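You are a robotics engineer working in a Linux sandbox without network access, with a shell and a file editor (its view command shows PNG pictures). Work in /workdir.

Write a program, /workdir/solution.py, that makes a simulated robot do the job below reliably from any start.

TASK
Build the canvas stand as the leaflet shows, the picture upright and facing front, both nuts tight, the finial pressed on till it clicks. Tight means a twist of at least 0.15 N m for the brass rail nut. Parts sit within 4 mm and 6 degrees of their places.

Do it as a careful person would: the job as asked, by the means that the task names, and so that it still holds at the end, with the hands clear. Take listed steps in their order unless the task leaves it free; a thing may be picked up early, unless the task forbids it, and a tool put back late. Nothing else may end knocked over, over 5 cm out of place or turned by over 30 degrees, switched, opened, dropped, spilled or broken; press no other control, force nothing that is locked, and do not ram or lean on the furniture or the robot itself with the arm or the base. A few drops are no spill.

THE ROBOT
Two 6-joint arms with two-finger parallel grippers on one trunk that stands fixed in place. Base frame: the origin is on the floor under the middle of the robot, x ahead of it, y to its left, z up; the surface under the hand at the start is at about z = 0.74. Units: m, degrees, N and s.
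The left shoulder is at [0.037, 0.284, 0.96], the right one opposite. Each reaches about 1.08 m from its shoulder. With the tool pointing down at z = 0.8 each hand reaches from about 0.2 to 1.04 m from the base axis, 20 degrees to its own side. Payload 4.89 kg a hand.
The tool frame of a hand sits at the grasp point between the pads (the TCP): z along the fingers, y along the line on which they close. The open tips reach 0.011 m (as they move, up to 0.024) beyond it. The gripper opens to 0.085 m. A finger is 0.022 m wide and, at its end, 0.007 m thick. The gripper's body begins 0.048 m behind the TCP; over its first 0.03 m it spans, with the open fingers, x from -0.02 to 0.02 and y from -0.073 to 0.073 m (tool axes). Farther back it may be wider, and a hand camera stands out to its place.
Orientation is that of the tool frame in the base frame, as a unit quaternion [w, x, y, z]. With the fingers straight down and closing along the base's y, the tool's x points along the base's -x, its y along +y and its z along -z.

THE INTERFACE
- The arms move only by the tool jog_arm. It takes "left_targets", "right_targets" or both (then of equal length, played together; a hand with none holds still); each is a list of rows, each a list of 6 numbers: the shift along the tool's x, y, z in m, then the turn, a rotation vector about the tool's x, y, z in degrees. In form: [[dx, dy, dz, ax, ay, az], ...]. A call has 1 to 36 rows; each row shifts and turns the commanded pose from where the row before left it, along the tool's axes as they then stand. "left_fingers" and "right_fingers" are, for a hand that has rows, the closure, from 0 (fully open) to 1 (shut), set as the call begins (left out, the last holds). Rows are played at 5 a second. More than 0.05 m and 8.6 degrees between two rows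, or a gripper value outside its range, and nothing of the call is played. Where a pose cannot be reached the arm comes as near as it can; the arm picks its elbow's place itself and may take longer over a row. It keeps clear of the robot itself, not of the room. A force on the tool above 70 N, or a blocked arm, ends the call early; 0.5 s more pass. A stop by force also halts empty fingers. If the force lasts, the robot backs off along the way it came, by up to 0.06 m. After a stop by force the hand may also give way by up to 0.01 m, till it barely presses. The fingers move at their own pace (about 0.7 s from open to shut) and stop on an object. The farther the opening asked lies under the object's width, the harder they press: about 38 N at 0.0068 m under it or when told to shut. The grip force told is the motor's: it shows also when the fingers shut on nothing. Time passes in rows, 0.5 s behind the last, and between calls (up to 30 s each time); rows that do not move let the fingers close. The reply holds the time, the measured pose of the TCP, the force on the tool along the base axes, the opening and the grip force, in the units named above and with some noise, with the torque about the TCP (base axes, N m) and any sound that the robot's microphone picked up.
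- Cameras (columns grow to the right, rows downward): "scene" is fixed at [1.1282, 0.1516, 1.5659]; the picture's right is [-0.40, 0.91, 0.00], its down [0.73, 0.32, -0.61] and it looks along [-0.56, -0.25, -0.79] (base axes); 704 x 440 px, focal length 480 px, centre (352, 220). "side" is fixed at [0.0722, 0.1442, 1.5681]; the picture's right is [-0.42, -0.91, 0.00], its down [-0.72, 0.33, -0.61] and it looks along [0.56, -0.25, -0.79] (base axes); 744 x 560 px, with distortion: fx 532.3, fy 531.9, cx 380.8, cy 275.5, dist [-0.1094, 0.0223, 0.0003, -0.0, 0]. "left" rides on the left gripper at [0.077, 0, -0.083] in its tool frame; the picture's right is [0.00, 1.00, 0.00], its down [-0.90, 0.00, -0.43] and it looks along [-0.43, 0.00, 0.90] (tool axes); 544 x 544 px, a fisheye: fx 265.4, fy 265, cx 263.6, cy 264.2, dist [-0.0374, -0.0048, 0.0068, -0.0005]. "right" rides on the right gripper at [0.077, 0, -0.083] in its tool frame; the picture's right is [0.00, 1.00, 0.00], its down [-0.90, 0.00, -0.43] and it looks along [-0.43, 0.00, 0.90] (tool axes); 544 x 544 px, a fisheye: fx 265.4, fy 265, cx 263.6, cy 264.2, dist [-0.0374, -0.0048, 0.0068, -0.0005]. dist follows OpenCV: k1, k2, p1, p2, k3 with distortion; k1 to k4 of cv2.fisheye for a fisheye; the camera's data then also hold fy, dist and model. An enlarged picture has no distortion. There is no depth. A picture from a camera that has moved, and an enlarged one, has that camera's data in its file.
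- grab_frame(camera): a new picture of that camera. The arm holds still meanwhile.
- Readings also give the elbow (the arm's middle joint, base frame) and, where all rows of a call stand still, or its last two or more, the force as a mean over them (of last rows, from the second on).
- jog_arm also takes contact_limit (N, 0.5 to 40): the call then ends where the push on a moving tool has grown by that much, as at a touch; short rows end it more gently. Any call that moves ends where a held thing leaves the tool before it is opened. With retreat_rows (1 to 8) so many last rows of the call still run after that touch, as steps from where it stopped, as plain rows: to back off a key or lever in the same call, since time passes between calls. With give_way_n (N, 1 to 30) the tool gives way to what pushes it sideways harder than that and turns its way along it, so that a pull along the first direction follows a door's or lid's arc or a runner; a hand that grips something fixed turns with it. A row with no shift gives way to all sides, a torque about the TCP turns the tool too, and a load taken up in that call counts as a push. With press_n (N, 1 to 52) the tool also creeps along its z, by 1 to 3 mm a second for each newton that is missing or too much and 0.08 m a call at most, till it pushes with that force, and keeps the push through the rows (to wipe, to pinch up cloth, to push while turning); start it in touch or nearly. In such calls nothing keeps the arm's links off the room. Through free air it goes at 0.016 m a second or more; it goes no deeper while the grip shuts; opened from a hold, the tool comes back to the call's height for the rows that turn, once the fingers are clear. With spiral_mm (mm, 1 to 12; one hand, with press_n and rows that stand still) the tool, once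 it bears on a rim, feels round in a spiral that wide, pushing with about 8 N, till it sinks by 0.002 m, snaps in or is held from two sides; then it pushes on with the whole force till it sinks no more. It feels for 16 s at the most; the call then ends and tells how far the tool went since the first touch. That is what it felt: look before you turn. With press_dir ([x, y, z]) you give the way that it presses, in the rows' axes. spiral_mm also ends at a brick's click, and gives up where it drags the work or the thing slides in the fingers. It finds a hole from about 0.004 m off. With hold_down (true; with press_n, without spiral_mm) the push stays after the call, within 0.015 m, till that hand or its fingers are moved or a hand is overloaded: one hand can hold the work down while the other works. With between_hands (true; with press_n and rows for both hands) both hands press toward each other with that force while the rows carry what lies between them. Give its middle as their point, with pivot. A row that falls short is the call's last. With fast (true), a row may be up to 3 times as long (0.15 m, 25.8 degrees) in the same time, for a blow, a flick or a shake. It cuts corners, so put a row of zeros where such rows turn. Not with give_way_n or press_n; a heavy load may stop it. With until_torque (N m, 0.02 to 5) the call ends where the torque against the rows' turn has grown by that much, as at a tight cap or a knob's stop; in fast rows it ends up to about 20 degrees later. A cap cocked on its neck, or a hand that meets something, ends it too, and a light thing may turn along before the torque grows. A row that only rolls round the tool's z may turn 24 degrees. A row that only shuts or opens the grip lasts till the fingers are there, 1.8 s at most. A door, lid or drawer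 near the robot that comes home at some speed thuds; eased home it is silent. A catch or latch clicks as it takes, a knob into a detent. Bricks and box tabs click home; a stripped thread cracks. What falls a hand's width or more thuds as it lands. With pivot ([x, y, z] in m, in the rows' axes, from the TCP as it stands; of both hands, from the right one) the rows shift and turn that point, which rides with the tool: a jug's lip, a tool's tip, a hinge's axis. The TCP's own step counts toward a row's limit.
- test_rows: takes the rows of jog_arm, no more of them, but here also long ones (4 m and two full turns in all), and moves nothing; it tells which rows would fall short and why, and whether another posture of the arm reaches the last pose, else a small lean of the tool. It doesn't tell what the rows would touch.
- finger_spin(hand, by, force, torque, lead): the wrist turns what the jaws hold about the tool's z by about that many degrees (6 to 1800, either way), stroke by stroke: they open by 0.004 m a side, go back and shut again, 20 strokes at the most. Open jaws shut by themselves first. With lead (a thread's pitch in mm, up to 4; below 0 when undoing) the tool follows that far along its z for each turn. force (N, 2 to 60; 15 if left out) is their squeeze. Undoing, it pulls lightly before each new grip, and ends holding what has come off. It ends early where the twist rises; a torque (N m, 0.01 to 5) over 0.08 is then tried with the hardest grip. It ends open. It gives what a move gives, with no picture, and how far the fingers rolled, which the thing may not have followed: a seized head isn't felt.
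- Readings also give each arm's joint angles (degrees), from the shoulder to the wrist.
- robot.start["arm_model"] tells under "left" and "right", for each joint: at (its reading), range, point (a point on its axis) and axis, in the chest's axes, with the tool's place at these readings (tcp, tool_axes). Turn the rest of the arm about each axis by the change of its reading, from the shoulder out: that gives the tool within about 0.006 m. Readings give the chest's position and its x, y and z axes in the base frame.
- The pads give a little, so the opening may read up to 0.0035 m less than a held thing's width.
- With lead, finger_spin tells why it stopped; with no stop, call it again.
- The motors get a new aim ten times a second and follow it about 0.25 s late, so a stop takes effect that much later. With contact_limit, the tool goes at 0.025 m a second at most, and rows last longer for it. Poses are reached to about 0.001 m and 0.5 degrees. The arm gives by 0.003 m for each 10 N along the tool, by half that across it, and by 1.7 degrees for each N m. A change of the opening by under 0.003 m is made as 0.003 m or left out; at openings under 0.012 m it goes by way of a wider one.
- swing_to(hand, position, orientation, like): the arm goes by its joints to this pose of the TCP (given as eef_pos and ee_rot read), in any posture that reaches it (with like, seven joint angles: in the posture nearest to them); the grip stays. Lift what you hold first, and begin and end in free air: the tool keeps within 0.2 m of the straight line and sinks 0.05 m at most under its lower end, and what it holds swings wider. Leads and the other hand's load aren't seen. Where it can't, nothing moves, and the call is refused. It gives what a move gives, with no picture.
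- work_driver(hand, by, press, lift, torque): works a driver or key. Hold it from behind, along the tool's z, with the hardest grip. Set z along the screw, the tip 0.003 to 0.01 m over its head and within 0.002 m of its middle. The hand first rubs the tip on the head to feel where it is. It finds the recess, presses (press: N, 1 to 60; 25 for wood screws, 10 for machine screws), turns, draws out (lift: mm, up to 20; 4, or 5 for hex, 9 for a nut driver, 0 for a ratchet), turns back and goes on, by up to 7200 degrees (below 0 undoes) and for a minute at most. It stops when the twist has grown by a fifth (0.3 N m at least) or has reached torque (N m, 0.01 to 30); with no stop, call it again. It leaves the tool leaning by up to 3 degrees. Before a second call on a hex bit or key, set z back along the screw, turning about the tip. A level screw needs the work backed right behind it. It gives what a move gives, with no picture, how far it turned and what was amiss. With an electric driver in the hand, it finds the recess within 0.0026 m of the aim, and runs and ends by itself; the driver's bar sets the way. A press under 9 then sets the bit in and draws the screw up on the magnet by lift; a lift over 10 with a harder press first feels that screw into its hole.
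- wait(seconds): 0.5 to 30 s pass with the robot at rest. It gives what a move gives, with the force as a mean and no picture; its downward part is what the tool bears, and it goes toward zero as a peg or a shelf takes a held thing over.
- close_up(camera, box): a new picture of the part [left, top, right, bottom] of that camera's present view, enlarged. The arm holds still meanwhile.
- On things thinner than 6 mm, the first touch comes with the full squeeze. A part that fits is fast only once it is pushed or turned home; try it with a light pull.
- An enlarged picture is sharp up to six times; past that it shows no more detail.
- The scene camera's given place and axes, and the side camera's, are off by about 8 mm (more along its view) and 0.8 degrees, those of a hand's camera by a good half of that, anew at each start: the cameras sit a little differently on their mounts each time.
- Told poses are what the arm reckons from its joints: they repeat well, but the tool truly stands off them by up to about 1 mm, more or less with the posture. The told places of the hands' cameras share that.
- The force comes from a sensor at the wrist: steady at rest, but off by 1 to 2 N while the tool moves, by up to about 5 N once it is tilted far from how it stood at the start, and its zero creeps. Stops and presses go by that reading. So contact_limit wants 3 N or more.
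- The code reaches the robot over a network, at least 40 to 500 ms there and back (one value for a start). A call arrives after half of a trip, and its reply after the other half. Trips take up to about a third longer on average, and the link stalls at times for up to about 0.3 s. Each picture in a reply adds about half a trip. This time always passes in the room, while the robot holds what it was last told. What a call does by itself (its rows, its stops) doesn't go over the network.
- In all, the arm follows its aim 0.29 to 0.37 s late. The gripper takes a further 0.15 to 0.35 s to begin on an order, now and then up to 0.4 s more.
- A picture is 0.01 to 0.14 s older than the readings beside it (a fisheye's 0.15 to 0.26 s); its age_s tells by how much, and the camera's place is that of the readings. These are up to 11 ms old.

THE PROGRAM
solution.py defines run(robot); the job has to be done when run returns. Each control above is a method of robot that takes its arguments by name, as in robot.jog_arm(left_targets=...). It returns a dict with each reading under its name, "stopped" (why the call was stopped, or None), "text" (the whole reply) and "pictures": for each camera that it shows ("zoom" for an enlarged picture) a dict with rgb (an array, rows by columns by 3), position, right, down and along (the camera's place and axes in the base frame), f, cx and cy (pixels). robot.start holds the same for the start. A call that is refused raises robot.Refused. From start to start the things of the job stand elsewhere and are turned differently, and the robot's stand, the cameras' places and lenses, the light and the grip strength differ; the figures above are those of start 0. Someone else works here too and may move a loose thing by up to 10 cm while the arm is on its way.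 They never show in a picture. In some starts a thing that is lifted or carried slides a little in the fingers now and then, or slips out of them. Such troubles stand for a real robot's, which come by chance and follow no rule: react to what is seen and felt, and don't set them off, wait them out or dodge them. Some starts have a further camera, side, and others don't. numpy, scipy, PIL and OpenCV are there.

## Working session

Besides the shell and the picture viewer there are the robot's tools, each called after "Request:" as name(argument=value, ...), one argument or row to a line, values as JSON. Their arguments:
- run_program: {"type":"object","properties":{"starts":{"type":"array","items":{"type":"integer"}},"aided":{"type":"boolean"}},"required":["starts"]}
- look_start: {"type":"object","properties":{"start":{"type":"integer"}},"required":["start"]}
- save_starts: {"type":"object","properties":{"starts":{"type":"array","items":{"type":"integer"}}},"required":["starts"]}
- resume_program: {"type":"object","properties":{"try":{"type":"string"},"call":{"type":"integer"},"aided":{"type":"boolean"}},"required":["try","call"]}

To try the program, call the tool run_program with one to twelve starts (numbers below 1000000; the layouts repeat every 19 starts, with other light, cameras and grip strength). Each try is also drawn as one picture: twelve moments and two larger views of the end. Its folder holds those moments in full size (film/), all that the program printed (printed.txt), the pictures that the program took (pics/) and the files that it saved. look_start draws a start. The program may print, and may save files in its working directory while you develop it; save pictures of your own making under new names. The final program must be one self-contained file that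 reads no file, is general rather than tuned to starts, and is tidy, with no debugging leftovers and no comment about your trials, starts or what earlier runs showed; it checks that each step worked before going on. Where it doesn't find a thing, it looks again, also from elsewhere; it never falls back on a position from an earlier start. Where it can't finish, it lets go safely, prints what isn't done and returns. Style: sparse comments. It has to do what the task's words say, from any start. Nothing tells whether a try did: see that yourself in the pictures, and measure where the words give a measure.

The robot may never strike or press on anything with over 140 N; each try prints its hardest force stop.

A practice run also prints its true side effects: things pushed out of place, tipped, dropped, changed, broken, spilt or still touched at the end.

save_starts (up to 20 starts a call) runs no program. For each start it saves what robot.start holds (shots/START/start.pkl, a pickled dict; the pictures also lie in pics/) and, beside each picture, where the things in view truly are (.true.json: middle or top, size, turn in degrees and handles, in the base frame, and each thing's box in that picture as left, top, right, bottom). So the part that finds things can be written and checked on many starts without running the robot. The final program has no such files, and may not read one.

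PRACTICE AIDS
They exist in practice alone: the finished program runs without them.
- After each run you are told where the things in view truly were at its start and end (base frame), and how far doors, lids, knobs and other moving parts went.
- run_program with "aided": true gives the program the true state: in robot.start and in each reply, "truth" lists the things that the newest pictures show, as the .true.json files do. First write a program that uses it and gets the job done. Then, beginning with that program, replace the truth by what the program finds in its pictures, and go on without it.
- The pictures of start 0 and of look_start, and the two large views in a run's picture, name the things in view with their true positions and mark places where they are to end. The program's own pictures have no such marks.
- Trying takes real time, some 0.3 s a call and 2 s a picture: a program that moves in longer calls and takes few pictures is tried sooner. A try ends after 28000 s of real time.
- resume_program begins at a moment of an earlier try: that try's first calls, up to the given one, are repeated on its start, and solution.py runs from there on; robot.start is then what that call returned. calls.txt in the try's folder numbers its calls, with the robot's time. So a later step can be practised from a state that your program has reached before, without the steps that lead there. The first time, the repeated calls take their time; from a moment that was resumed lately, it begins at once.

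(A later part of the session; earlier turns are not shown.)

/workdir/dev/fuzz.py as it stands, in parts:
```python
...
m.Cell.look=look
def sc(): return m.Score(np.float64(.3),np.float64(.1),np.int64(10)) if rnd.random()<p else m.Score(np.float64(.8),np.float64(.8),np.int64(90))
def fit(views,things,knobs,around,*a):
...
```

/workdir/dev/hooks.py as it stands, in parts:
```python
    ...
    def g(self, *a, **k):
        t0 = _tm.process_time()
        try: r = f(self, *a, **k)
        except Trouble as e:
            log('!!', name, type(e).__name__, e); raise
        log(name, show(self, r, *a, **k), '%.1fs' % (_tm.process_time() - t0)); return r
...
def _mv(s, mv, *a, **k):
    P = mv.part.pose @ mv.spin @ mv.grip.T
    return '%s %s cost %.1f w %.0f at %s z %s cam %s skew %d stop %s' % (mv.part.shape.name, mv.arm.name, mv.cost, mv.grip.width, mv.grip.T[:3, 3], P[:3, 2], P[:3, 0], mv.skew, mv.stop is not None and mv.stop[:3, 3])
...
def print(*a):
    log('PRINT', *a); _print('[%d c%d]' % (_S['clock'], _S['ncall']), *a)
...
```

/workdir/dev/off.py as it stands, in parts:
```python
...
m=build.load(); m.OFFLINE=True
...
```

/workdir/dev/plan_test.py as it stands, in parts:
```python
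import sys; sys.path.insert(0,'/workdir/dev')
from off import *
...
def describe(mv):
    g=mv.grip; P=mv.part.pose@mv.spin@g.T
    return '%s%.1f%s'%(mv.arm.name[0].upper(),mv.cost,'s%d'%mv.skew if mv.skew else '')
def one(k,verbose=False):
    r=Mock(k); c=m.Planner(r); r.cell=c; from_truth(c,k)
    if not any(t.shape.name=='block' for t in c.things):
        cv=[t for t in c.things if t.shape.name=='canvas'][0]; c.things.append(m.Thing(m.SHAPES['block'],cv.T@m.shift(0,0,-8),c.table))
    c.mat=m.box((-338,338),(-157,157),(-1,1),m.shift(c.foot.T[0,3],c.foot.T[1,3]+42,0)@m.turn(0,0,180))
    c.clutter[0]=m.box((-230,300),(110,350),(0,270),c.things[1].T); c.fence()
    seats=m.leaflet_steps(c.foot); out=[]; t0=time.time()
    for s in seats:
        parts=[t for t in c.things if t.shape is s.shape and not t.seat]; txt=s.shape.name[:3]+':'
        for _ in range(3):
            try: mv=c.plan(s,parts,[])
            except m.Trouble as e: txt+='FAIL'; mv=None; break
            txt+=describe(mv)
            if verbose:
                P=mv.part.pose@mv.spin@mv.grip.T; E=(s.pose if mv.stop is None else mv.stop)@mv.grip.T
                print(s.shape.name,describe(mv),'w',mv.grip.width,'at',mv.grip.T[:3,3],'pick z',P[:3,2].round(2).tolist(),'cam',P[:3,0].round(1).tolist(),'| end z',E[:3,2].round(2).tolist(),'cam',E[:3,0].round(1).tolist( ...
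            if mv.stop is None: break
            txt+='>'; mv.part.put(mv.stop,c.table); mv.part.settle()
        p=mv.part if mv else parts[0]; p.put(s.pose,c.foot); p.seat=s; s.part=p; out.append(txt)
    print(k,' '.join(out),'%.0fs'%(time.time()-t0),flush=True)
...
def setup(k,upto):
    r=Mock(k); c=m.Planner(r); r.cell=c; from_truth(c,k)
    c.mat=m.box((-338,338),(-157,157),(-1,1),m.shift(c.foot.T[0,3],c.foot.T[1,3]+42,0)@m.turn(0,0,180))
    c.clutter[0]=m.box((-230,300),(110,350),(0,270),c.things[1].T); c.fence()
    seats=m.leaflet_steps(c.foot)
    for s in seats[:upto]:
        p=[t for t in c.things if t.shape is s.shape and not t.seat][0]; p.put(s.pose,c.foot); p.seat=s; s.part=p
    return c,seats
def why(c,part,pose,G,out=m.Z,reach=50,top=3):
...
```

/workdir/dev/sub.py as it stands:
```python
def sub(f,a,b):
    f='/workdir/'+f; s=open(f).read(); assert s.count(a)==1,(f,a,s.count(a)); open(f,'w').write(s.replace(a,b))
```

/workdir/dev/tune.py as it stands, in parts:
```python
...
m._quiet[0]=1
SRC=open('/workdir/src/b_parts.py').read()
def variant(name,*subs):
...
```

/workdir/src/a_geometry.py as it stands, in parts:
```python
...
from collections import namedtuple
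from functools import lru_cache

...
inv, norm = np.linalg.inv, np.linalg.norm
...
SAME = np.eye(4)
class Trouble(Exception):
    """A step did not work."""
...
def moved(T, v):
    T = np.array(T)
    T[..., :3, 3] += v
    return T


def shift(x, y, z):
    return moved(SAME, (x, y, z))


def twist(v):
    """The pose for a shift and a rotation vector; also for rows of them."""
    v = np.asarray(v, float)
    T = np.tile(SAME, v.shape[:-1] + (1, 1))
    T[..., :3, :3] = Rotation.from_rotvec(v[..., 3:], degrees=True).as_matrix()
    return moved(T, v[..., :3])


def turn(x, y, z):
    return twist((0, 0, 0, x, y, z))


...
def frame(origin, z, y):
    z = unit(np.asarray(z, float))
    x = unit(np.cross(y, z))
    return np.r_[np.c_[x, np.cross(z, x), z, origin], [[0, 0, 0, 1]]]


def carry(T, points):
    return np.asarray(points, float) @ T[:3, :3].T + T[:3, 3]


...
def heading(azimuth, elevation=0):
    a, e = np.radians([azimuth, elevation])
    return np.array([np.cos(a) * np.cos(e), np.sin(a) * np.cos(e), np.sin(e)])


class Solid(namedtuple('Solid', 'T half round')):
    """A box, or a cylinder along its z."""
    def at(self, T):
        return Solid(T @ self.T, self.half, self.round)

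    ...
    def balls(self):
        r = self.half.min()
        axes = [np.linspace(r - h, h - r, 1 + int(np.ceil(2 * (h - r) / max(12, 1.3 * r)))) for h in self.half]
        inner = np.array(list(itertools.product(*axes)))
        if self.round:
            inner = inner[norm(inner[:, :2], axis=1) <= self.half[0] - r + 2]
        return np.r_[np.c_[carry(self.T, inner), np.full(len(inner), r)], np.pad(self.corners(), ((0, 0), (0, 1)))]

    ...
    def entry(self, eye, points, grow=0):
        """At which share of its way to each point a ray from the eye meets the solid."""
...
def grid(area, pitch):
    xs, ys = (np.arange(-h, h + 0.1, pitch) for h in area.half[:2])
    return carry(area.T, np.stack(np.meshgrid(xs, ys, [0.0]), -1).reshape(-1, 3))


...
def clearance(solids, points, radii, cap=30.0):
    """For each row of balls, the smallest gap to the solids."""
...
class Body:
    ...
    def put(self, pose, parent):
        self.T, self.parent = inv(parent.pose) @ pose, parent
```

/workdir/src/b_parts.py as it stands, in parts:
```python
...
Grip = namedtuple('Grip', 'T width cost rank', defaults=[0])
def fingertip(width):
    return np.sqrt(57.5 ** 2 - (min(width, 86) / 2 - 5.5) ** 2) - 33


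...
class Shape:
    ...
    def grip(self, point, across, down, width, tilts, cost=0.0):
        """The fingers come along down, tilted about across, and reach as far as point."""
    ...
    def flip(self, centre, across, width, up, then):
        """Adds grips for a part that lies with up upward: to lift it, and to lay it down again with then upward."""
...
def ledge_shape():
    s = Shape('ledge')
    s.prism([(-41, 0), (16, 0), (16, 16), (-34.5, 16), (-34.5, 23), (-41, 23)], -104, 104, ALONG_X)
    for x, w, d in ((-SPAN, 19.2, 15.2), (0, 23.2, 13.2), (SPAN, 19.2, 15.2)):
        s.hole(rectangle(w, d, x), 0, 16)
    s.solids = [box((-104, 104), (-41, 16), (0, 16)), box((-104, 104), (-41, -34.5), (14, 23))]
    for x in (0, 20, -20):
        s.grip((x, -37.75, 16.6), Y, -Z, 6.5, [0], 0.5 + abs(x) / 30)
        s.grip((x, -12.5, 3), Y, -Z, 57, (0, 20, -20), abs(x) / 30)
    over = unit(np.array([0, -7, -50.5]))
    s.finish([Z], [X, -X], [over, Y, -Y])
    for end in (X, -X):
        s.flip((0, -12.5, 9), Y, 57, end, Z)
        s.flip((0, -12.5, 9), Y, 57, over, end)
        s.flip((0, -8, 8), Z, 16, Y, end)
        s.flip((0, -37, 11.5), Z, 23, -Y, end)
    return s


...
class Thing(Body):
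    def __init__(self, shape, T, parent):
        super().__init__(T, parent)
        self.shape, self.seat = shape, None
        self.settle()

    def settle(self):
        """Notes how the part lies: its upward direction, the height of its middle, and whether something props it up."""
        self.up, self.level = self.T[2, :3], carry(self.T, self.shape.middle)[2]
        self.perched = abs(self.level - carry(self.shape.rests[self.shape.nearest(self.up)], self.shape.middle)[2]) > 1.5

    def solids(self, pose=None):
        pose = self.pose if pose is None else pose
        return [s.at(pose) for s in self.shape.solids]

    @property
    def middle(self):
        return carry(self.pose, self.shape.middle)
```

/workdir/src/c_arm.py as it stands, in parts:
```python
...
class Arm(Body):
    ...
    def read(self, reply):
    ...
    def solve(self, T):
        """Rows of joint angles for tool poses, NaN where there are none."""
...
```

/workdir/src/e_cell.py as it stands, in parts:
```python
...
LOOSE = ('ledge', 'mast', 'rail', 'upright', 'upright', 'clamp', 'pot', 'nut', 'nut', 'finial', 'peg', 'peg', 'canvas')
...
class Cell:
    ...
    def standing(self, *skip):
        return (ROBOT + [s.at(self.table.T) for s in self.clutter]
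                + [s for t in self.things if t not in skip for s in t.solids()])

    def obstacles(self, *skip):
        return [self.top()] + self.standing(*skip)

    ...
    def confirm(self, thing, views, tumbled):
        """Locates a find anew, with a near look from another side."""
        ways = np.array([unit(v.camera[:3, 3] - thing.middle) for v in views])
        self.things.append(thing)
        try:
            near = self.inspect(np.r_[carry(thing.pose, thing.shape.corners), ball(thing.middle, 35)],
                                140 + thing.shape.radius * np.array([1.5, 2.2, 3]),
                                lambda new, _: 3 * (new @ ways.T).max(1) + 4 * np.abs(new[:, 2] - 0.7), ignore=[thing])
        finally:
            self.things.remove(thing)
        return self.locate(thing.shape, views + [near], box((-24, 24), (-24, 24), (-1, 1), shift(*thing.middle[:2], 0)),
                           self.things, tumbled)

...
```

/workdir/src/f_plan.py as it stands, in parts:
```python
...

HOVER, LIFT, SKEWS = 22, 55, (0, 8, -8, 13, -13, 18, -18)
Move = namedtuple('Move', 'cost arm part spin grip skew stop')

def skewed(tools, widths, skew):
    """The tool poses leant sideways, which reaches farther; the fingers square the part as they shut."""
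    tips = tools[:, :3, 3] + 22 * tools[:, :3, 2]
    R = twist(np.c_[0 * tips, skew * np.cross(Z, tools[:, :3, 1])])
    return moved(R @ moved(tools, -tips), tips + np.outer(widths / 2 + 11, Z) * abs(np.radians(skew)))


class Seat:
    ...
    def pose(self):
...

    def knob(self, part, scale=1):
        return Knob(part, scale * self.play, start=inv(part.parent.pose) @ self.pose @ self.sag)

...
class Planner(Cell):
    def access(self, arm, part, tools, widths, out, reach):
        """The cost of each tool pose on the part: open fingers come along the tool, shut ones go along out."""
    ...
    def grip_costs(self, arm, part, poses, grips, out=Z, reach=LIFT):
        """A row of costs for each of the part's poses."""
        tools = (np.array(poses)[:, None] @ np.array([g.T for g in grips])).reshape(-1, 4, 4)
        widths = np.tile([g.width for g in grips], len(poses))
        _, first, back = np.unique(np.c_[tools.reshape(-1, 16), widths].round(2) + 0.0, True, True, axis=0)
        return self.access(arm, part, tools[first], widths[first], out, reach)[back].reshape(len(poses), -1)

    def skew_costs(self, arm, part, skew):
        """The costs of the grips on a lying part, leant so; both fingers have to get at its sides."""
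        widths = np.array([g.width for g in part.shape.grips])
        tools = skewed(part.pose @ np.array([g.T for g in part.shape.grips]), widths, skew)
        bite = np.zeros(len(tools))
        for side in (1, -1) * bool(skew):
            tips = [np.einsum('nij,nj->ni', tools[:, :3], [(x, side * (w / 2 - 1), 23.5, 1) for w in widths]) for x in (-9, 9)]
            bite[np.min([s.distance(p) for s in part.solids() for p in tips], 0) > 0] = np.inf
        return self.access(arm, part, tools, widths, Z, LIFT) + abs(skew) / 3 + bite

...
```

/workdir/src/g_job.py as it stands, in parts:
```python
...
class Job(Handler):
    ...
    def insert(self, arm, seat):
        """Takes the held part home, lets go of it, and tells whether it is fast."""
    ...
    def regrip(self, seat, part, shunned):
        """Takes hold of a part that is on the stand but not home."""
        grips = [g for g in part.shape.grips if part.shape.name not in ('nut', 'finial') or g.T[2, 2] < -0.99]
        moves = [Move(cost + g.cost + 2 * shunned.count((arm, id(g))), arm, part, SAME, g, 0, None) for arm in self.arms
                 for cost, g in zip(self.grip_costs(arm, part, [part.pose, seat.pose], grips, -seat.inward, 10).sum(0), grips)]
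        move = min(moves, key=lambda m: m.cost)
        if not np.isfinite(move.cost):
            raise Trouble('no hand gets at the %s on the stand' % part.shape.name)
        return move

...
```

View /workdir/shots/10/pics/000_scene.png

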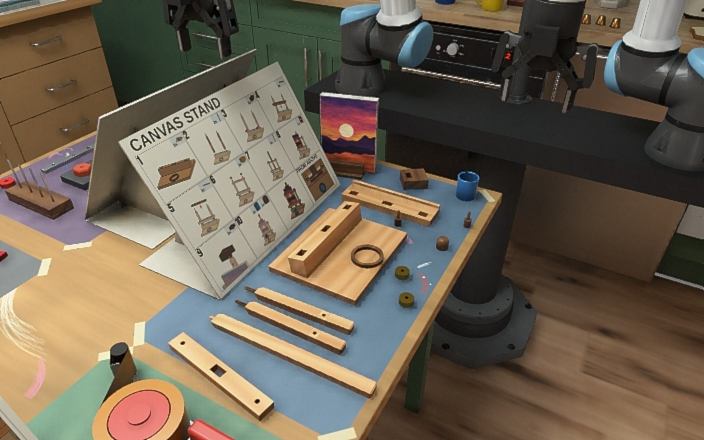

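```bash
cd /workdir && cat > /tmp/e2.py <<'EOF'
import sys; sys.path.insert(0,'/workdir/dev')
from sub import sub
sub('src/b_parts.py',"s.flip((0, -8, 8), Z, 16, Y, end)","s.flip((0, 4, 8), Z, 16, Y, end)")
sub('src/f_plan.py',"Move = namedtuple('Move', 'cost arm part spin grip skew stop')",
 "Move = namedtuple('Move', 'cost arm part grip spin skew stop', defaults=[np.inf, None, None, None, SAME, 0, None])")
s=open('/workdir/src/f_plan.py').read()
s=s[:s.index('    def skew_costs')]+'''    def skew_costs(self, arm, part, pose):
        """The costs of the grips on a lying part, a row for each skew; both fingers have to get at its sides."""
        widths, rows = np.array([g.width for g in part.shape.grips]), []
        for skew in SKEWS:
            tools, bite = skewed(pose @ np.array([g.T for g in part.shape.grips]), widths, skew), np.zeros(len(widths))
            for side in (1, -1) * bool(skew):
                tips = [np.einsum('nij,nj->ni', tools[:, :3], [(x, side * (w / 2 - 1), 23.5, 1) for w in widths]) for x in (-9, 9)]
                bite[np.min([s.distance(p) for s in part.solids(pose) for p in tips], 0) > 0] = np.inf
            rows.append(self.access(arm, part, tools, widths, Z, LIFT) + abs(skew) / 3 + bite)
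        return np.array(rows)

    def cheapest(self, part, poses, elsewhere):
        """For each pose, the cheapest grip there, counting each arm's costs for the grips elsewhere."""
        best, grips, spins = [Move()] * len(poses), part.shape.grips, part.shape.turns
        for arm, extra in elsewhere.items():
            usable = np.flatnonzero(np.isfinite(extra))
            if len(usable) and len(poses):
                costs = self.grip_costs(arm, part, [T @ s for T in poses for s in spins], [grips[i] for i in usable])
                for n, table in enumerate(costs.reshape(len(poses), len(spins), -1) + extra[usable]):
                    k, i = np.unravel_index(table.argmin(), table.shape)
                    if table[k, i] < best[n].cost:
                        best[n] = Move(table[k, i], arm, part, grips[usable[i]], spins[k])
        return best

    def berth(self, part, poses):
        """For each pose of the part, its gap to other things, and how far it sticks out beyond the mat."""
        points = part.shape.balls[:, :3] @ poses[:, :3, :3].transpose(0, 2, 1) + poses[:, None, :3, 3]
        mat = Solid(self.table.T @ self.mat.T, self.mat.half + [0, 0, 500], False)
        return clearance(self.standing(part), points, part.shape.balls[:, 3], 50), mat.distance(points).max(1)

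    def stops(self, part, rank, seed):
        """Poses of that rank in which the part can be laid down on the mat, the roomiest first."""
        rests, rng, count = [r for r, k in zip(part.shape.rests, part.shape.ranks) if k == rank], np.random.default_rng(seed), 3000
        places = grid(Solid(self.table.T @ self.mat.T, self.mat.half - [20, 20, 0], False), 15)
        poses = moved(twist(np.pad(rng.uniform(0, 360, (count, 1)), ((0, 0), (5, 0)))) @ rng.choice(rests, count),
                      rng.choice(places, count) * [1, 1, 0] + self.table.T[:3, 3])
        gaps, beyond = self.berth(part, poses)
        gaps = np.minimum(gaps, 15 - beyond)
        return poses[gaps > 12][np.argsort(-(gaps + rng.uniform(0, 15, count))[gaps > 12])]

    def by_stop(self, part, prices, ends, seed):
        """The best move to a stop from where the part gets to its seat, or is nearer to lying the right way up."""
        grips, best, rank = part.shape.grips, Move(), part.shape.rank(part.pose[2, :3])
        starts = {arm: self.skew_costs(arm, part, part.pose) for arm in self.arms}
        firsts = {arm: starts[arm].min(0) + 0.3 * prices[arm] for arm in self.arms}
        for goal in range(max(rank - 1, 0), rank + 1):
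            onward = {arm: np.where([g.rank < goal for g in grips], prices[arm], ends[arm]) for arm in self.arms}
            stops = self.stops(part, goal, seed)[:400]
            for n in range(0, len(stops), 20):
                if n >= 60 and best.arm:
                    break
                pairs = [(there, stop) for there, stop in zip(self.cheapest(part, stops[n:n + 20], firsts), stops[n:]) if there.arm]
                for (there, stop), on in zip(pairs, self.cheapest(part, [stop for _, stop in pairs], onward)):
                    if there.cost + on.cost + 2 + 10 * goal < best.cost:
                        column = [g is there.grip for g in grips].index(True)
                        best = Move(there.cost + on.cost + 2 + 10 * goal, there.arm, part, there.grip, SAME,
                                    SKEWS[starts[there.arm][:, column].argmin()], stop @ there.spin)
        return best

    def by_drag(self, part, seed):
        """The best way to drag the part with shut fingers on its top, to where a grip gets at it."""
        high, rng, best = part.middle + 1000 * Z, np.random.default_rng(seed), Move()
        top = high - 1000 * Z * min(1, *(s.entry(high, part.middle[None])[0] for s in part.solids()))
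        tools = np.array([frame(top + 11 * np.sin(np.radians(tilt)) * heading(a, tilt), -heading(a, 90 - tilt), side * heading(a + 90))
                          for a in range(0, 360, 20) for tilt in (0, 25, 45) for side in (1, -1)]) @ shift(0, 0, -fingertip(0))
        for azimuth, distance in itertools.product(range(0, 360, 20), (15, 25, 35, 50, 80)):
            poses = np.array([moved(part.pose, d * heading(azimuth)) for d in np.linspace(0, distance, 12)])
            gaps, beyond = self.berth(part, poses)
            if gaps.min() < min(gaps[0] - 1, 5) or beyond[-1] > max(beyond[0], 10):
                continue
            onward = min(self.skew_costs(arm, part, poses[-1]).min() for arm in self.arms) + rng.uniform(0, 0.3 * seed)
            for arm in self.arms * bool(onward < best.cost):
                costs = self.access(arm, part, tools, np.zeros(len(tools)), heading(azimuth), distance) + onward + distance / 50
                if costs.min() < best.cost:
                    best = Move(costs.min(), arm, part, Grip(inv(part.pose) @ tools[costs.argmin()], 0, 0), stop=poses[-1])
        return best

    def plan(self, seat, parts, shunned):
        """The next move toward the seat: straight there, by way of a stop, or a drag."""
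        grips, reach = seat.shape.grips, seat.rims[0] + HOVER
        prices = {arm: np.array([g.cost + 2 * shunned.count((arm, id(g))) for g in grips]) for arm in self.arms}
        ends = {arm: np.where([seat.suits(g) for g in grips], prices[arm], np.inf)
                + self.grip_costs(arm, None, [seat.pose], grips, -seat.inward, reach)[0] for arm in self.arms}
        if not np.isfinite(list(ends.values())).any():
            raise Trouble('no hand gets to the place of the %s' % seat.shape.name)
        moves = [self.cheapest(part, [part.pose], ends)[0] for part in parts]
        if not any(m.cost < 4 for m in moves):
            moves += [self.by_stop(part, prices, ends, len(shunned)) for part in parts]
        if not any(m.arm for m in moves):
            moves += [self.by_drag(part, len(shunned)) for part in parts]
        if not any(m.arm for m in moves):
            raise Trouble('no grip gets the %s to its place' % seat.shape.name)
        return min(moves, key=lambda m: m.cost)
'''
open('/workdir/src/f_plan.py','w').write(s)
sub('src/f_plan.py','''    def knob(self, part, scale=1):''','''    def suits(self, grip):
        """What is screwed or pressed on has to be held straight from above."""
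        return self.shape.name not in ('nut', 'finial') or grip.T[2, 2] < -0.99

    def knob(self, part, scale=1):''')
sub('src/g_job.py',"if part.shape.name not in ('nut', 'finial') or g.T[2, 2] < -0.99]","if seat.suits(g)]")
sub('src/g_job.py',"arm, part, SAME, g, 0, None) for arm","arm, part, g) for arm")
EOF
python3 /tmp/e2.py && sed -i 's/for _ in range(3):/for _ in range(6):/' dev/plan_test.py && time python3 dev/plan_test.py 10 v 2>&1 | tail -22
```

```text
upright R4.1 w 18 at [  0.  -19.4  90. ] pick z [0.0, -0.0, -1.0] cam [-0.0, 1.0, -0.0] | end z [0.0, -0.0, -1.0] cam [-0.2, -1.0, 0.0] [ 849.8 -105.7  766.4] [ 13.  62.  50. 112.  90. -65.]
upright L0.4 w 18 at [  0.  -21.6 112.7] pick z [-0.11, -0.49, -0.87] cam [-0.2, -0.8, 0.5] | end z [0.0, -0.77, -0.64] cam [-0.0, 0.6, -0.8] [ 782.  -145.2  876.9] [ 18.  59.  59. 138.  43. -63.]
upright L5.9 w 18 at [  0.  -20.  100.5] pick z [0.0, -0.71, -0.71] cam [-0.0, 0.7, -0.7] | end z [0.02, -0.71, -0.71] cam [-0.0, 0.7, -0.7] [852.9 -26.5 767. ] [ 10.  67.  54. 133.  46. -73.]
upright L2.7 w 18 at [  0.  -19.4 110. ] pick z [-0.0, -0.0, -1.0] cam [-0.0, 1.0, 0.0] | end z [0.0, -0.98, -0.17] cam [-0.0, 0.2, -1.0] [ 618.  -146.9  873.9] [ 19.  62.  86. 209.  21. -27.]
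peg L5.3 w 15 at [-10.1  17.5  24.3] pick z [-0.27, -0.77, -0.57] cam [-0.2, -0.5, 0.8] | end z [-0.28, -0.5, -0.82] cam [0.4, 0.7, -0.6] [855.9  34.1 767.2] [   9.   76.   25.   87.   58. -115.]
peg L1.8 w 15 at [-14.3  14.3  -1.8] pick z [0.13, 0.23, -0.97] cam [-0.5, -0.8, -0.3] | end z [0.68, -0.14, -0.72] cam [0.2, 1.0, -0.0] [ 767.7 -132.1  832.6] [ 33.  58.  71. 171. 105. -73.]
peg L6.5 w 15 at [ 10.1 -17.5  24.3] pick z [-0.1, -0.81, -0.57] cam [-0.1, -0.6, 0.8] | end z [-0.28, -0.5, -0.82] cam [0.4, 0.7, -0.6] [855.9  34.1 767.2] [   9.   76.   25.   87.   58. -115.]
peg L1.6 w 15 at [-17.6  10.1  -1.8] pick z [0.13, 0.23, -0.97] cam [0.5, 0.8, 0.3] | end z [0.84, -0.17, -0.52] cam [-0.2, -1.0, -0.0] [ 600.4 -131.4  828.5] [ 44.  54.  96. 204. 117. 105.]
ledge R0.8 w 6.5 at [  0.  -37.8  41.1] pick z [0.0, 0.0, -1.0] cam [0.0, -1.0, 0.0] | end z [-0.0, 0.17, -0.98] cam [-1.0, -0.0, -0.0] [ 700.  -127.3  868.2] [ 10.  35.  87. 124.  80.  10.]
nut R1.8 w 26.3 at [ 0.  0. 28.] pick z [0.0, 0.0, -1.0] cam [0.4, -0.9, 0.0] | end z [-0.0, 0.17, -0.98] cam [-1.0, -0.3, -0.0] [ 782.  -186.3  985.7] [  5.  36.  66. 103.  80. -10.]
nut L3.3 w 26.3 at [ 0.  0. 28.] pick z [0.0, 0.0, -1.0] cam [-0.3, -1.0, 0.0] | end z [0.0, 0.0, -1.0] cam [-0.4, 0.9, 0.0] [508. -76. 768.] [ 36.  40.  94. 134.  90. -32.]
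nut R0.9 w 26.3 at [ 0.  0. 28.] pick z [0.0, 0.0, -1.0] cam [0.4, 0.9, 0.0] | end z [-0.0, 0.17, -0.98] cam [-1.0, -0.3, -0.0] [ 618.  -186.3  985.7] [  6.  15.  97. 113.  80.  -9.]
mast L4.8 w 22 at [  0.  -20.9  45.6] pick z [0.01, -0.71, -0.71] cam [-0.0, 0.7, -0.7] | end z [-0.1, -0.7, -0.71] cam [0.1, 0.7, -0.7] [508.   26.3 766.9] [ 11.  37. 120. 160.  45. -87.]
mast L1.4 w 22 at [  0.  -22.3 223. ] pick z [0.04, 0.26, -0.97] cam [0.1, 1.0, 0.3] | end z [0.0, -0.91, -0.42] cam [-0.0, 0.4, -0.9] [ 700.  -163.7  985.6] [ 19.  48.  76. 158.  31. -51.]
canvas R1.5 w 16 at [ 46.    0.  181.4] pick z [0.0, 0.0, -1.0] cam [-0.3, 1.0, 0.0] | end z [-0.0, 0.17, -0.98] cam [-1.0, -0.0, -0.0] [ 654.  -169.1 1019.6] [  7.  19.  87. 107.  80.   7.]
clamp R0.8 w 56 at [  0.  -13.   19.9] pick z [0.0, 0.0, -1.0] cam [-0.8, -0.6, 0.0] | end z [-0.0, 0.17, -0.98] cam [-1.0, -0.0, -0.0] [ 700.  -182.  1036.1] [  5.  24.  77. 102.  80.   6.]
pot L0.3 w 45 at [ 0.   0.  46.9] pick z [0.0, 0.0, -1.0] cam [-1.0, 0.3, 0.0] | end z [0.0, 0.0, -1.0] cam [-0.0, 1.0, 0.0] [700.  -63.9 802.9] [ 27.  53.  63. 116.  90. -63.]
finial R1.6 w 24.2 at [ 0.   0.  27.1] pick z [0.0, 0.0, -1.0] cam [0.3, 1.0, 0.0] | end z [-0.0, 0.17, -0.98] cam [-1.0, -0.0, -0.0] [ 700.  -201.6 1072.5] [ 4. 22. 74. 97. 80.  4.]
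10 upr:R4.1>L0.4 upr:L5.9>L2.7 peg:L5.3>L1.8 peg:L6.5>L1.6 led:R0.8 rai:FAIL nut:R1.8 nut:L3.3>R0.9 mas:L4.8>L1.4 can:R1.5 cla:R0.8 pot:L0.3 fin:R1.6 62s
real	1m3.448s
user	1m7.672s
sys	0m1.133s
```

```bash
cd /workdir && cat > /tmp/t9.py <<'EOF'
import sys; sys.path.insert(0,'/workdir/dev')
from plan_test import *
c,seats=setup(10,5); part=[t for t in c.things if t.shape.name=='rail'][0]
print(part.middle, c.mat.T[:3,3], c.mat.half)
for az in range(0,360,20):
  row=[]
  for d in (15,25,35,50,80):
    poses=np.array([m.moved(part.pose,x*m.heading(az)) for x in np.linspace(0,d,12)]); g,b=c.berth(part,poses)
    on=min(c.skew_costs(a,part,poses[-1]).min() for a in c.arms) if g.min()>3 else -1
    row.append('%3.0f/%3.0f/%4.1f'%(g.min(),b[-1],on))
  print(az,'%.0f %.0f'%(g[0],b[0]),*row)
EOF
python3 /tmp/t9.py 2>&1 | tail -20
```

```text
[1029. -136.  747.] [700. -78.   0.] [338. 157.   1.]
0 43 20  30/ 35/ inf  20/ 45/ inf  10/ 55/ inf  -5/ 70/-1.0 -14/100/-1.0
20 43 20  30/ 35/ inf  21/ 44/ inf  12/ 53/ inf  -1/ 67/-1.0 -14/ 96/-1.0
40 43 20  33/ 32/ inf  25/ 40/ inf  18/ 47/ inf   6/ 59/ inf -14/ 82/-1.0
60 43 20  37/ 28/ inf  32/ 33/ inf  27/ 38/ inf  20/ 45/ inf   5/ 60/ inf
80 43 20  42/ 23/ inf  40/ 25/ inf  38/ 27/ inf  36/ 29/ inf  31/ 34/ inf
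100 43 20  39/ 18/ inf  35/ 16/ inf  34/ 14/ inf  31/ 12/ inf  27/  7/ inf
120 43 20  34/ 13/ inf  28/  8/ inf  22/  3/ inf  15/ -5/ inf   0/-20/-1.0
140 43 20  31/  9/ inf  22/  1/ inf  14/ -6/ inf   2/-18/-1.0 -12/-41/-1.0
160 43 20  29/  6/ inf  19/ -3/ inf  10/-10/ inf  -3/-15/-1.0 -12/-25/-1.0
180 43 20  29/  5/ inf  19/  2/ inf   9/  2/ inf  -5/  2/-1.0 -12/  2/-1.0
200 43 20  30/  7/ inf  22/ 11/ inf  13/ 14/ inf   0/ 19/-1.0 -12/ 29/-1.0
220 43 20  34/ 12/ inf  27/ 18/ inf  21/ 24/ inf  11/ 34/ inf  -7/ 53/-1.0
240 43 20  38/ 15/ inf  35/ 24/ inf  31/ 32/ inf  26/ 45/ inf  15/ 71/ inf
260 43 20  43/ 18/ inf  43/ 27/ inf  43/ 36/ inf  43/ 51/ inf  36/ 81/ inf
280 43 20  42/ 23/ inf  40/ 27/ inf  38/ 36/ inf  36/ 51/ inf  31/ 81/ inf
300 43 20  37/ 28/ inf  32/ 33/ inf  27/ 38/ inf  20/ 47/ inf   5/ 77/ inf
320 43 20  33/ 32/ inf  25/ 40/ inf  18/ 47/ inf   6/ 59/ inf -14/ 82/-1.0
340 43 20  30/ 35/ inf  21/ 44/ inf  12/ 53/ inf  -1/ 67/-1.0 -14/ 96/-1.0
```

```bash
cd /workdir && cat > /tmp/t9.py <<'EOF'
import sys; sys.path.insert(0,'/workdir/dev')
from plan_test import *
c,seats=setup(10,5); part=[t for t in c.things if t.shape.name=='rail'][0]
mid=part.middle
def tab():
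  for yaw in (-40,-30,-20,-10,0,10,20,30,40):
    row=[]
    for d in (0,10,20,30,45,60,80):
        P=m.shift(*mid)@m.shift(-d,0,0)@m.turn(0,0,yaw)@m.shift(*-mid)@part.pose
        g,b=c.berth(part,P[None]); cs=[c.skew_costs(a,part,P) for a in c.arms]
        k=int(np.argmin([x.min() for x in cs]))
        row.append('%3.0f/%s%4.1f'%(g[0],'LR'[k],cs[k].min()))
    print(yaw,*row)
tab()
c.things=[t for t in c.things if t.shape.name!='mast']; print('no mast'); tab()
EOF
python3 /tmp/t9.py 2>&1 | tail -22
```

```text
-40 -11/L inf -12/L inf -12/L inf -12/L inf -12/L inf -12/L inf -12/R 5.9
-30  -1/L inf  -8/L inf -12/L inf -12/L inf -12/L inf -12/L inf -12/L inf
-20  11/L inf   3/L inf  -6/L inf  -9/L inf -12/L inf -12/L inf -12/L inf
-10  28/L inf  19/L inf  10/L inf   1/L inf -11/L inf -12/L inf -12/L inf
0  43/L inf  34/L inf  24/L inf  14/L inf   0/L inf -12/L inf -12/L inf
10  50/L inf  46/L inf  36/L inf  26/L inf  11/L inf  -3/L inf -12/L inf
20  39/L inf  29/L inf  19/L inf   9/L inf  -4/L inf -12/L inf -12/L 7.2
30  23/L inf  13/L inf   3/L inf  -4/L inf -12/L inf -12/L inf -12/L inf
40   8/L 3.5   0/L inf  -8/L inf -12/L inf -12/L inf -12/L inf -12/L 3.9
no mast
-40 -10/L inf   0/L inf   9/L inf  19/L inf  26/L inf  24/L inf  25/R 5.9
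-30   0/L inf  10/L inf  20/L inf  30/L inf  27/L inf  17/L inf  14/L inf
-20  13/L inf  23/L inf  33/L inf  36/L inf  25/L inf  19/L inf   8/L inf
-10  28/L inf  38/L inf  48/L inf  47/L inf  32/L inf  19/L inf  10/L inf
0  45/L inf  50/L inf  50/L inf  50/L inf  47/L inf  32/L inf  12/L inf
10  50/L inf  50/L inf  50/L inf  50/L inf  50/L inf  49/L inf  29/L 3.2
20  41/L inf  50/L inf  50/L inf  50/L inf  50/L 3.3  50/L 0.9  46/L 0.2
30  25/L inf  35/L inf  45/L 3.1  50/L 0.8  50/L 0.2  50/L 0.2  50/L 0.2
40  10/L 3.1  20/L 0.5  30/L 0.2  40/L 0.2  50/L 0.2  50/L 0.2  50/L 0.2
```

```bash
cd /workdir && cat > /tmp/t9.py <<'EOF'
import sys; sys.path.insert(0,'/workdir/dev')
from plan_test import *
c,seats=setup(10,5); part=[t for t in c.things if t.shape.name=='rail'][0]
G=part.shape.grips[:98]; W=np.array([g.width for g in G])
for d in (0,20,40,60,80,100,120):
  P=m.shift(-d,0,0)@part.pose; out=[]
  for a in c.arms:
    for sk in (0,8,-8,13,-13,18,-18,25,-25):
        tools=m.skewed(P@np.array([g.T for g in G]),W,sk)
        ok0=np.isfinite(a.solve(tools)).all(1); ok1=ok0&np.isfinite(a.solve(m.moved(tools,55*m.Z))).all(1)
        ac=c.access(a,part,tools,W,m.Z,55)
        if ok0.any(): out.append('%s%d:%d/%d/%d'%(a.name[0],sk,ok0.sum(),ok1.sum(),np.isfinite(ac).sum()))
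  print(d,*out)
EOF
python3 /tmp/t9.py 2>&1 | tail -22
```

```text
0 r8:5/5/0 r-8:5/5/0 r13:11/11/0 r-13:11/11/0 r18:17/17/0 r-18:17/17/0 r25:25/25/0 r-25:25/25/0
20 r0:8/6/0 r8:12/12/0 r-8:12/12/0 r13:19/19/0 r-13:19/19/0 r18:25/24/0 r-18:25/24/0 r25:29/29/0 r-25:29/29/0
40 r0:18/16/0 r8:21/21/0 r-8:21/21/0 r13:25/24/0 r-13:25/24/0 r18:29/28/0 r-18:29/28/0 r25:33/33/0 r-25:33/33/0
60 r0:34/30/0 r8:32/30/0 r-8:32/30/0 r13:32/31/0 r-13:32/31/0 r18:33/32/0 r-18:33/32/0 r25:37/36/0 r-25:37/36/0
80 l25:7/7/0 l-25:7/7/0 r0:42/42/0 r8:43/40/0 r-8:43/40/0 r13:41/39/0 r-13:41/39/0 r18:39/38/0 r-18:39/38/0 r25:40/40/0 r-25:40/40/0
100 l13:2/1/0 l-13:2/1/0 l18:8/7/7 l-18:8/7/5 l25:16/16/16 l-25:16/16/16 r0:54/50/0 r8:52/48/0 r-8:52/48/0 r13:49/46/0 r-13:49/46/0 r18:48/46/0 r-18:48/46/0 r25:45/44/0 r-25:45/44/0
120 l8:3/3/0 l-8:3/3/0 l13:9/8/2 l-13:9/8/2 l18:14/14/14 l-18:14/14/14 l25:25/23/20 l-25:25/23/20 r0:62/58/2 r8:59/57/0 r-8:59/57/0 r13:58/55/0 r-13:58/55/0 r18:55/53/0 r-18:55/53/0 r25:50/50/0 r-25:50/50/0
```

```bash
cd /workdir && cat > /tmp/t9.py <<'EOF'
import sys; sys.path.insert(0,'/workdir/dev')
from plan_test import *
c,seats=setup(10,5); part=[t for t in c.things if t.shape.name=='rail'][0]
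for d in (20,40,60):
  print(d); why(c,part,m.shift(-d,0,0)@part.pose,part.shape.grips,top=4)
a=c.arms[1]
# how low/near may the right arm go: best gaps for fingertip tools on the rail
for x in (-85,-40,0,40,85):
  top=m.carry(part.pose,(x,0,14)); print('at',top)
  P=[(az,t,s) for az in range(0,360,20) for t in (0,25,45,60) for s in (1,-1)]
  tools=np.array([m.frame(top+11*np.sin(np.radians(t))*m.heading(az,t),-m.heading(az,90-t),s*m.heading(az+90)) for az,t,s in P])@m.shift(0,0,-m.fingertip(0))
  for a in c.arms:
    ac=c.access(a,part,tools,np.zeros(len(P)),m.heading(150),30); q=a.solve(tools)
    print('   ',a.name,np.isfinite(q).all(1).sum(),[(P[i],round(ac[i],1)) for i in np.argsort(ac)[:5] if np.isfinite(ac[i])])
EOF
python3 /tmp/t9.py 2>&1 | tail -42 | sed 's/np.float64//g'
```

```text
20
   left 0 in reach
   right 7 in reach
      -111.8 stop 4 clutter0 w 28 [34.  0. 27.] z [0.1, 0.7, -0.7]
      -111.8 stop 4 clutter0 w 28 [34.  0. 27.] z [0.1, 0.7, -0.7]
      -121.1 stop 0 clutter0 w 28 [59.  0. 27.] z [0.1, 0.7, -0.7]
      -121.1 stop 0 clutter0 w 28 [59.  0. 27.] z [0.1, 0.7, -0.7]
40
   left 0 in reach
   right 21 in reach
      -63.2 stop 0 leaflet w 28 [27.  0. 28.] z [0.1, 0.5, -0.9]
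      -63.2 stop 0 leaflet w 28 [27.  0. 28.] z [0.1, 0.5, -0.9]
      -68.8 stop 4 leaflet w 28 [ 9.  0. 27.] z [0.1, 0.6, -0.8]
      -68.8 stop 4 leaflet w 28 [ 9.  0. 27.] z [0.1, 0.6, -0.8]
60
   left 0 in reach
   right 35 in reach
      -56.4 stop 0 leaflet w 28 [76.  0. 28.] z [0.0, 0.3, -1.0]
      -56.4 stop 0 leaflet w 28 [76.  0. 28.] z [0.0, 0.3, -1.0]
      -57.9 stop 0 leaflet w 28 [26.  0. 28.] z [0.0, 0.3, -1.0]
      -57.9 stop 0 leaflet w 28 [26.  0. 28.] z [0.0, 0.3, -1.0]
at [1042.3  -52.   754. ]
    left 3 [((140, 60, 1), (1.9))]
    right 13 []
at [1035.3  -96.5  754. ]
    left 0 []
    right 17 []
at [1029. -136.  754.]
    left 0 []
    right 21 []
at [1022.7 -175.5  754. ]
    left 0 []
    right 30 []
at [1015.7 -220.   754. ]
    left 0 []
    right 37 []
```

```bash
cd /workdir && cat > /tmp/e3.py <<'EOF'
import sys; sys.path.insert(0,'/workdir/dev')
from sub import sub
s=open('/workdir/src/f_plan.py').read()
i,j=s.index('    def by_drag'),s.index('    def plan(')
s=s[:i]+'''    def by_drag(self, part, seed):
        """The best way to drag the part with shut fingers on its top, to where a grip gets at it."""
        rng, best, corners = np.random.default_rng(seed), Move(), carry(part.pose, part.shape.corners)
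        length = part.pose[:3, np.argmax(np.ptp(part.shape.corners, axis=0))]
        spots = part.middle + np.outer(np.linspace(-1, 1, 7) * max(np.ptp(corners @ length) / 2 - 10, 0), length)
        tops = spots + np.outer(1 - np.min([s.entry(part.middle + 1e6 * Z, spots) for s in part.solids()], 0).clip(0, 1), 1e6 * Z)
        tools = np.array([frame(top + 11 * bool(tilt) * heading(a, tilt), heading(a, tilt - 90), side * heading(a + 90))
                          for top in tops for a in range(0, 360, 15) for tilt in (0, 30, 50, 60, 68) for side in (1, -1)])
        tools = tools @ shift(0, 0, -fingertip(0))
        touches = {arm: self.access(arm, part, tools, np.zeros(len(tools)), Z, 0) for arm in self.arms}
        for azimuth, distance in itertools.product(range(0, 360, 20), (25, 50, 85, 130)):
            poses = np.array([moved(part.pose, d * heading(azimuth)) for d in np.linspace(0, distance, 14)])
            gaps, beyond = self.berth(part, poses)
            if gaps.min() < min(gaps[0] - 1, 5) or beyond[-1] > max(beyond[0], 10):
                continue
            onward = min(self.skew_costs(arm, part, poses[-1]).min() for arm in self.arms) + rng.uniform(0, 0.3 * seed)
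            for arm in self.arms * bool(onward < best.cost):
                few = tools[np.argsort(touches[arm])[:40]]
                costs = self.access(arm, part, few, np.zeros(len(few)), heading(azimuth), distance) + onward + distance / 50
                if costs.min() < best.cost:
                    best = Move(costs.min(), arm, part, Grip(inv(part.pose) @ few[costs.argmin()], 0, 0), stop=poses[-1])
        return best

    def by_clearing(self, part, seed):
        """A move that takes one of the part's nearest loose neighbours away."""
        points, radii = carry(part.pose, part.shape.balls[None, :, :3]), part.shape.balls[:, 3]
        gaps = {t: clearance(t.solids(), points, radii, 70)[0] for t in self.things
                if t is not part and t.parent is self.table and t.shape.name in LOOSE[:-1]}
        for other in sorted((t for t in gaps if gaps[t] < 70), key=gaps.get):
            prices = dict.fromkeys(self.arms, np.array([g.cost for g in other.shape.grips]))
            move = self.by_stop(other, prices, prices, seed, [Solid(s.T, s.half + 140, s.round) for s in part.solids()])
            if move.arm:
                return move
        return Move()

'''+s[j:]
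open('/workdir/src/f_plan.py','w').write(s)
sub('src/f_plan.py','''        if not any(m.arm for m in moves):
            moves += [self.by_drag(part, len(shunned)) for part in parts]
''','''        for resort in (self.by_drag, self.by_clearing):
            if not any(m.arm for m in moves):
                moves += [resort(part, len(shunned)) for part in parts]
''')
sub('src/f_plan.py',"straight there, by way of a stop, or a drag.","straight there, by way of a stop, or one that makes the part easier to get at.")
sub('src/f_plan.py',"def berth(self, part, poses):","def berth(self, part, poses, barred=()):")
sub('src/f_plan.py',"clearance(self.standing(part), points, part.shape.balls[:, 3], 50), mat","clearance([*self.standing(part), *barred], points, part.shape.balls[:, 3], 50), mat")
sub('src/f_plan.py',"def stops(self, part, rank, seed):","def stops(self, part, rank, seed, barred):")
sub('src/f_plan.py',"gaps, beyond = self.berth(part, poses)\n        gaps = np","gaps, beyond = self.berth(part, poses, barred)\n        gaps = np")
sub('src/f_plan.py',"def by_stop(self, part, prices, ends, seed):","def by_stop(self, part, prices, ends, seed, barred=()):")
sub('src/f_plan.py',"self.stops(part, goal, seed)[:400]","self.stops(part, goal, seed, barred)[:400]")
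sub('dev/plan_test.py',"txt+=describe(mv)","txt+=describe(mv)+('[%s]'%mv.part.shape.name)*(mv.part.shape is not s.shape)+'[drag]'*(mv.grip.width==0)")
EOF
python3 /tmp/e3.py && cat > /tmp/t9.py <<'EOF'
import sys; sys.path.insert(0,'/workdir/dev')
from plan_test import *
c,seats=setup(10,5); part=[t for t in c.things if t.shape.name=='rail'][0]
for _ in range(5):
    t=time.time(); mv=c.plan(seats[5],[part],[]); print(m._mv(c,mv),'%.0fs'%(time.time()-t))
    if mv.stop is None: break
    mv.part.put(mv.stop,c.table); mv.part.settle(); print('   ->',mv.part.middle)
EOF
python3 /tmp/t9.py 2>&1 | tail -22
```

```text
mast left cost 4.3 w 22 at [  0.  -20.9  45.6] z [ 0.  -0.7 -0.7] cam [-0.   0.7 -0.7] skew 0 stop [514.6  71.4 746. ] 3s
   -> [493. -76. 746.]
Traceback (most recent call last):
  File "/tmp/t9.py", line 5, in <module>
    t=time.time(); mv=c.plan(seats[5],[part],[]); print(m._mv(c,mv),'%.0fs'%(time.time()-t))
                      ~~~~~~^^^^^^^^^^^^^^^^^^^^
  File "dev/hooks.py", line 84, in g
    try: r = f(self, *a, **k)
             ~^^^^^^^^^^^^^^^
  File "src/f_plan.py", line 230, in plan
    raise Trouble('no grip gets the %s to its place' % seat.shape.name)
sol.Trouble: no grip gets the rail to its place
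```

```bash
cd /workdir && cat > /tmp/t9.py <<'EOF'
import sys; sys.path.insert(0,'/workdir/dev')
from plan_test import *
c,seats=setup(10,5); part=[t for t in c.things if t.shape.name=='rail'][0]
c.things=[t for t in c.things if t.shape.name!='mast']
acc=c.access
def spy(arm,p,tools,w,out,reach):
    r=acc(arm,p,tools,w,out,reach)
    if w[0]==0 and (reach==0 or np.isfinite(r).any()): print(arm.name,len(tools),out,reach,np.isfinite(r).sum(),np.isfinite(arm.solve(tools)).all(1).sum(),tools[r.argmin()][:3,3],tools[r.argmin()][:3,2])
    return r
c.access=spy
print(c.by_drag(part,0).cost)
for az in (100,120,140,160,180):
  row=[]
  for d in (50,85,130):
    poses=np.array([m.moved(part.pose,x*m.heading(az)) for x in np.linspace(0,d,12)]); g,b=c.berth(part,poses)
    on=min(c.skew_costs(a,part,poses[-1]).min() for a in c.arms)
    row.append('%3.0f/%3.0f/%4.1f'%(g.min(),b[-1],on))
  print(az,'%.0f %.0f'%(g[0],b[0]),*row)
EOF
python3 /tmp/t9.py 2>&1 | tail -22
```

```text
left 1680 [0. 0. 1.] 0 0 0 [1043.1  -47.1  778.2] [ 0.  0. -1.]
right 1680 [0. 0. 1.] 0 0 300 [1043.1  -47.1  778.2] [ 0.  0. -1.]
inf
100 45 20  45/ 12/ inf  45/  6/ inf  45/ 14/ inf
120 45 20  45/ -5/ inf  45/-22/ inf  45/ -1/ 5.1
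140 45 20  45/-18/ inf  45/-45/ inf  45/-30/ 2.9
160 45 20  45/-15/ inf  35/-27/ inf  35/-43/ 1.3
180 45 20  42/  2/ inf   8/  2/ inf   0/  2/ 1.2
```

```bash
cd /workdir && cat > /tmp/e4.py <<'EOF'
import sys; sys.path.insert(0,'/workdir/dev')
from sub import sub
s=open('/workdir/src/f_plan.py').read()
i,j=s.index('    def by_drag'),s.index('    def plan(')
s=s[:i]+'''    def slides(self, part, seed):
        """Free shifts over the mat to where a grip gets at the part, the best first."""
        rng, found = np.random.default_rng(seed), []
        for azimuth, distance in itertools.product(range(0, 360, 20), (25, 50, 85, 130, 170)):
            poses = np.array([moved(part.pose, d * heading(azimuth)) for d in np.linspace(0, distance, 18)])
            gaps, beyond = self.berth(part, poses)
            if gaps.min() > min(gaps[0] - 1, 5) and beyond[-1] < max(beyond[0], 10):
                cost = min(self.skew_costs(arm, part, poses[-1]).min() for arm in self.arms)
                found.append((cost + distance / 50 + rng.uniform(0, 0.3 * seed), azimuth, distance))
        return [(azimuth, distance) for cost, azimuth, distance in sorted(found) if np.isfinite(cost)]

    def by_drag(self, part, seed):
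        """A move that drags the part, with shut fingers on its top."""
        length = part.pose[:3, np.argmax(np.ptp(part.shape.corners, axis=0))]
        spots = part.middle + np.outer((0, 0.4, -0.4), length) * np.ptp(carry(part.pose, part.shape.corners) @ length) / 2
        tools = np.array([frame(part.surface(spot, Z) + 11 * bool(tilt) * heading(a, tilt), heading(a, tilt - 90), side * heading(a + 90))
                          for spot in spots for tilt in (0, 30, 50) for a in range(0, 360, 30) for side in (1, -1)])
        tools = tools @ shift(0, 0, -fingertip(0))
        for azimuth, distance in self.slides(part, seed):
            for arm in self.arms:
                costs = self.access(arm, part, tools, np.zeros(len(tools)), heading(azimuth), distance)
                if np.isfinite(costs).any():
                    tool = tools[np.argmin(costs + np.linspace(0, 2, len(tools)))]
                    return Move(0, arm, part, Grip(inv(part.pose) @ tool, 0, 0), stop=moved(part.pose, distance * heading(azimuth)))
        return Move()

    def by_rake(self, part, seed):
        """A move that picks up the mast, draws the part nearer with its tip, and lays it down again."""
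        mast = next((t for t in self.things if t.shape.name == 'mast' and t.parent is self.table and t is not part), None)
        with self.without(mast):
            slides = self.slides(part, seed) if mast else []
        for azimuth, distance in slides[:8]:
            way, grips = heading(azimuth), mast.shape.grips
            tip = np.r_[(part.surface(part.middle, -way) - RAKE_GAP * way)[:2], self.table.T[2, 3] + 6]
            starts = np.array([frame(tip, -heading(azimuth + a, slope), Z) @ turn(0, 0, roll) @ shift(0, 0, -mast.shape.corners[:, 2].max())
                               for a in (0, 20, -20) for slope in (45, 35, 28) for roll in (0, 180)])
            with self.without(part):
                sweep = [moved(starts, d * way) for d in np.linspace(0, distance + RAKE_GAP, 4)]
                blocked = np.where(np.min([self.berth(mast, poses)[0] for poses in sweep], 0) > 5, 0.1 * np.arange(len(starts)), np.inf)
                costs = {arm: np.max([self.grip_costs(arm, mast, poses, grips) for poses in sweep], 0) + blocked[:, None] for arm in self.arms}
            barred = [Solid(s.T, s.half + 50, s.round) for s in part.solids(moved(part.pose, distance * way))]
            move = self.by_stop(mast, {arm: costs[arm].min(0) for arm in self.arms}, dict.fromkeys(self.arms, 0), seed, barred)
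            if move.arm:
                start = starts[costs[move.arm][:, [g is move.grip for g in grips].index(True)].argmin()]
                return move._replace(stroke=(part, start, way, distance))
        return Move()

'''+s[j:]
open('/workdir/src/f_plan.py','w').write(s)
sub('src/f_plan.py',"self.by_clearing):","self.by_rake):")
sub('src/f_plan.py',"HOVER, LIFT, SKEWS = 22, 55, (0","HOVER, LIFT, RAKE_GAP, SKEWS = 22, 55, 30, (0")
sub('src/f_plan.py',"spin skew stop', defaults=[np.inf, None, None, None, SAME, 0, None])","spin skew stop stroke', defaults=[np.inf, None, None, None, SAME, 0, None, None])")
sub('src/b_parts.py','''    @property
    def middle(self):''','''    def surface(self, point, way):
        """Where the line from a point within leaves the part."""
        far = point + 500 * way
        return far - 500 * way * min(1, *(s.entry(far, point[None])[0] for s in self.solids()))

    @property
    def middle(self):''')
sub('src/e_cell.py','''    def obstacles(self, *skip):''','''    @contextmanager
    def supposing(self, things):
        kept, self.things = self.things, things
        try:
            yield
        finally:
            self.things = kept

    def without(self, thing):
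        return self.supposing([t for t in self.things if t is not thing])

    def obstacles(self, *skip):''')
sub('src/e_cell.py','''        self.things.append(thing)
        try:
            near =''','''        with self.supposing(self.things + [thing]):
            near =''')
sub('src/e_cell.py','''        finally:
            self.things.remove(thing)
''','')
sub('src/a_geometry.py','from functools','from contextlib import contextmanager\nfrom functools')
EOF
python3 /tmp/e4.py && cat > /tmp/t9.py <<'EOF'
import sys; sys.path.insert(0,'/workdir/dev')
from plan_test import *
c,seats=setup(10,5); part=[t for t in c.things if t.shape.name=='rail'][0]
for _ in range(5):
    t=time.time(); mv=c.plan(seats[5],[part],[]); print(m._mv(c,mv),'%.0fs'%(time.time()-t))
    if mv.stop is None: break
    mv.part.put(mv.stop,c.table); mv.part.settle(); print('   ->',mv.part.middle)
    if mv.stroke:
        p,st,way,d=mv.stroke; print(st[:3,2],way,d,mv.arm.solve(st@mv.grip.T)); p.put(m.moved(p.pose,way*d),c.table)
EOF
python3 /tmp/t9.py 2>&1 | tail -22
```

```text
mast left cost 2.9 w 22 at [  0.  -20.9  45.6] z [ 0.  -0.7 -0.7] cam [-0.   0.7 -0.7] skew 0 stop [514.6  71.4 746. ] 11s
   -> [493. -76. 746.]
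[ 0.8 -0.3 -0.5] [-0.9  0.3  0. ] 170 [[ 23.8  65.7  31.5 114.2  91.1   3.6]]
rail left cost 1.1 w 28 at [ 2.4  0.  28.2] z [-0.1 -0.5 -0.9] cam [-0.1 -0.9  0.5] skew 0 stop False 0s
```

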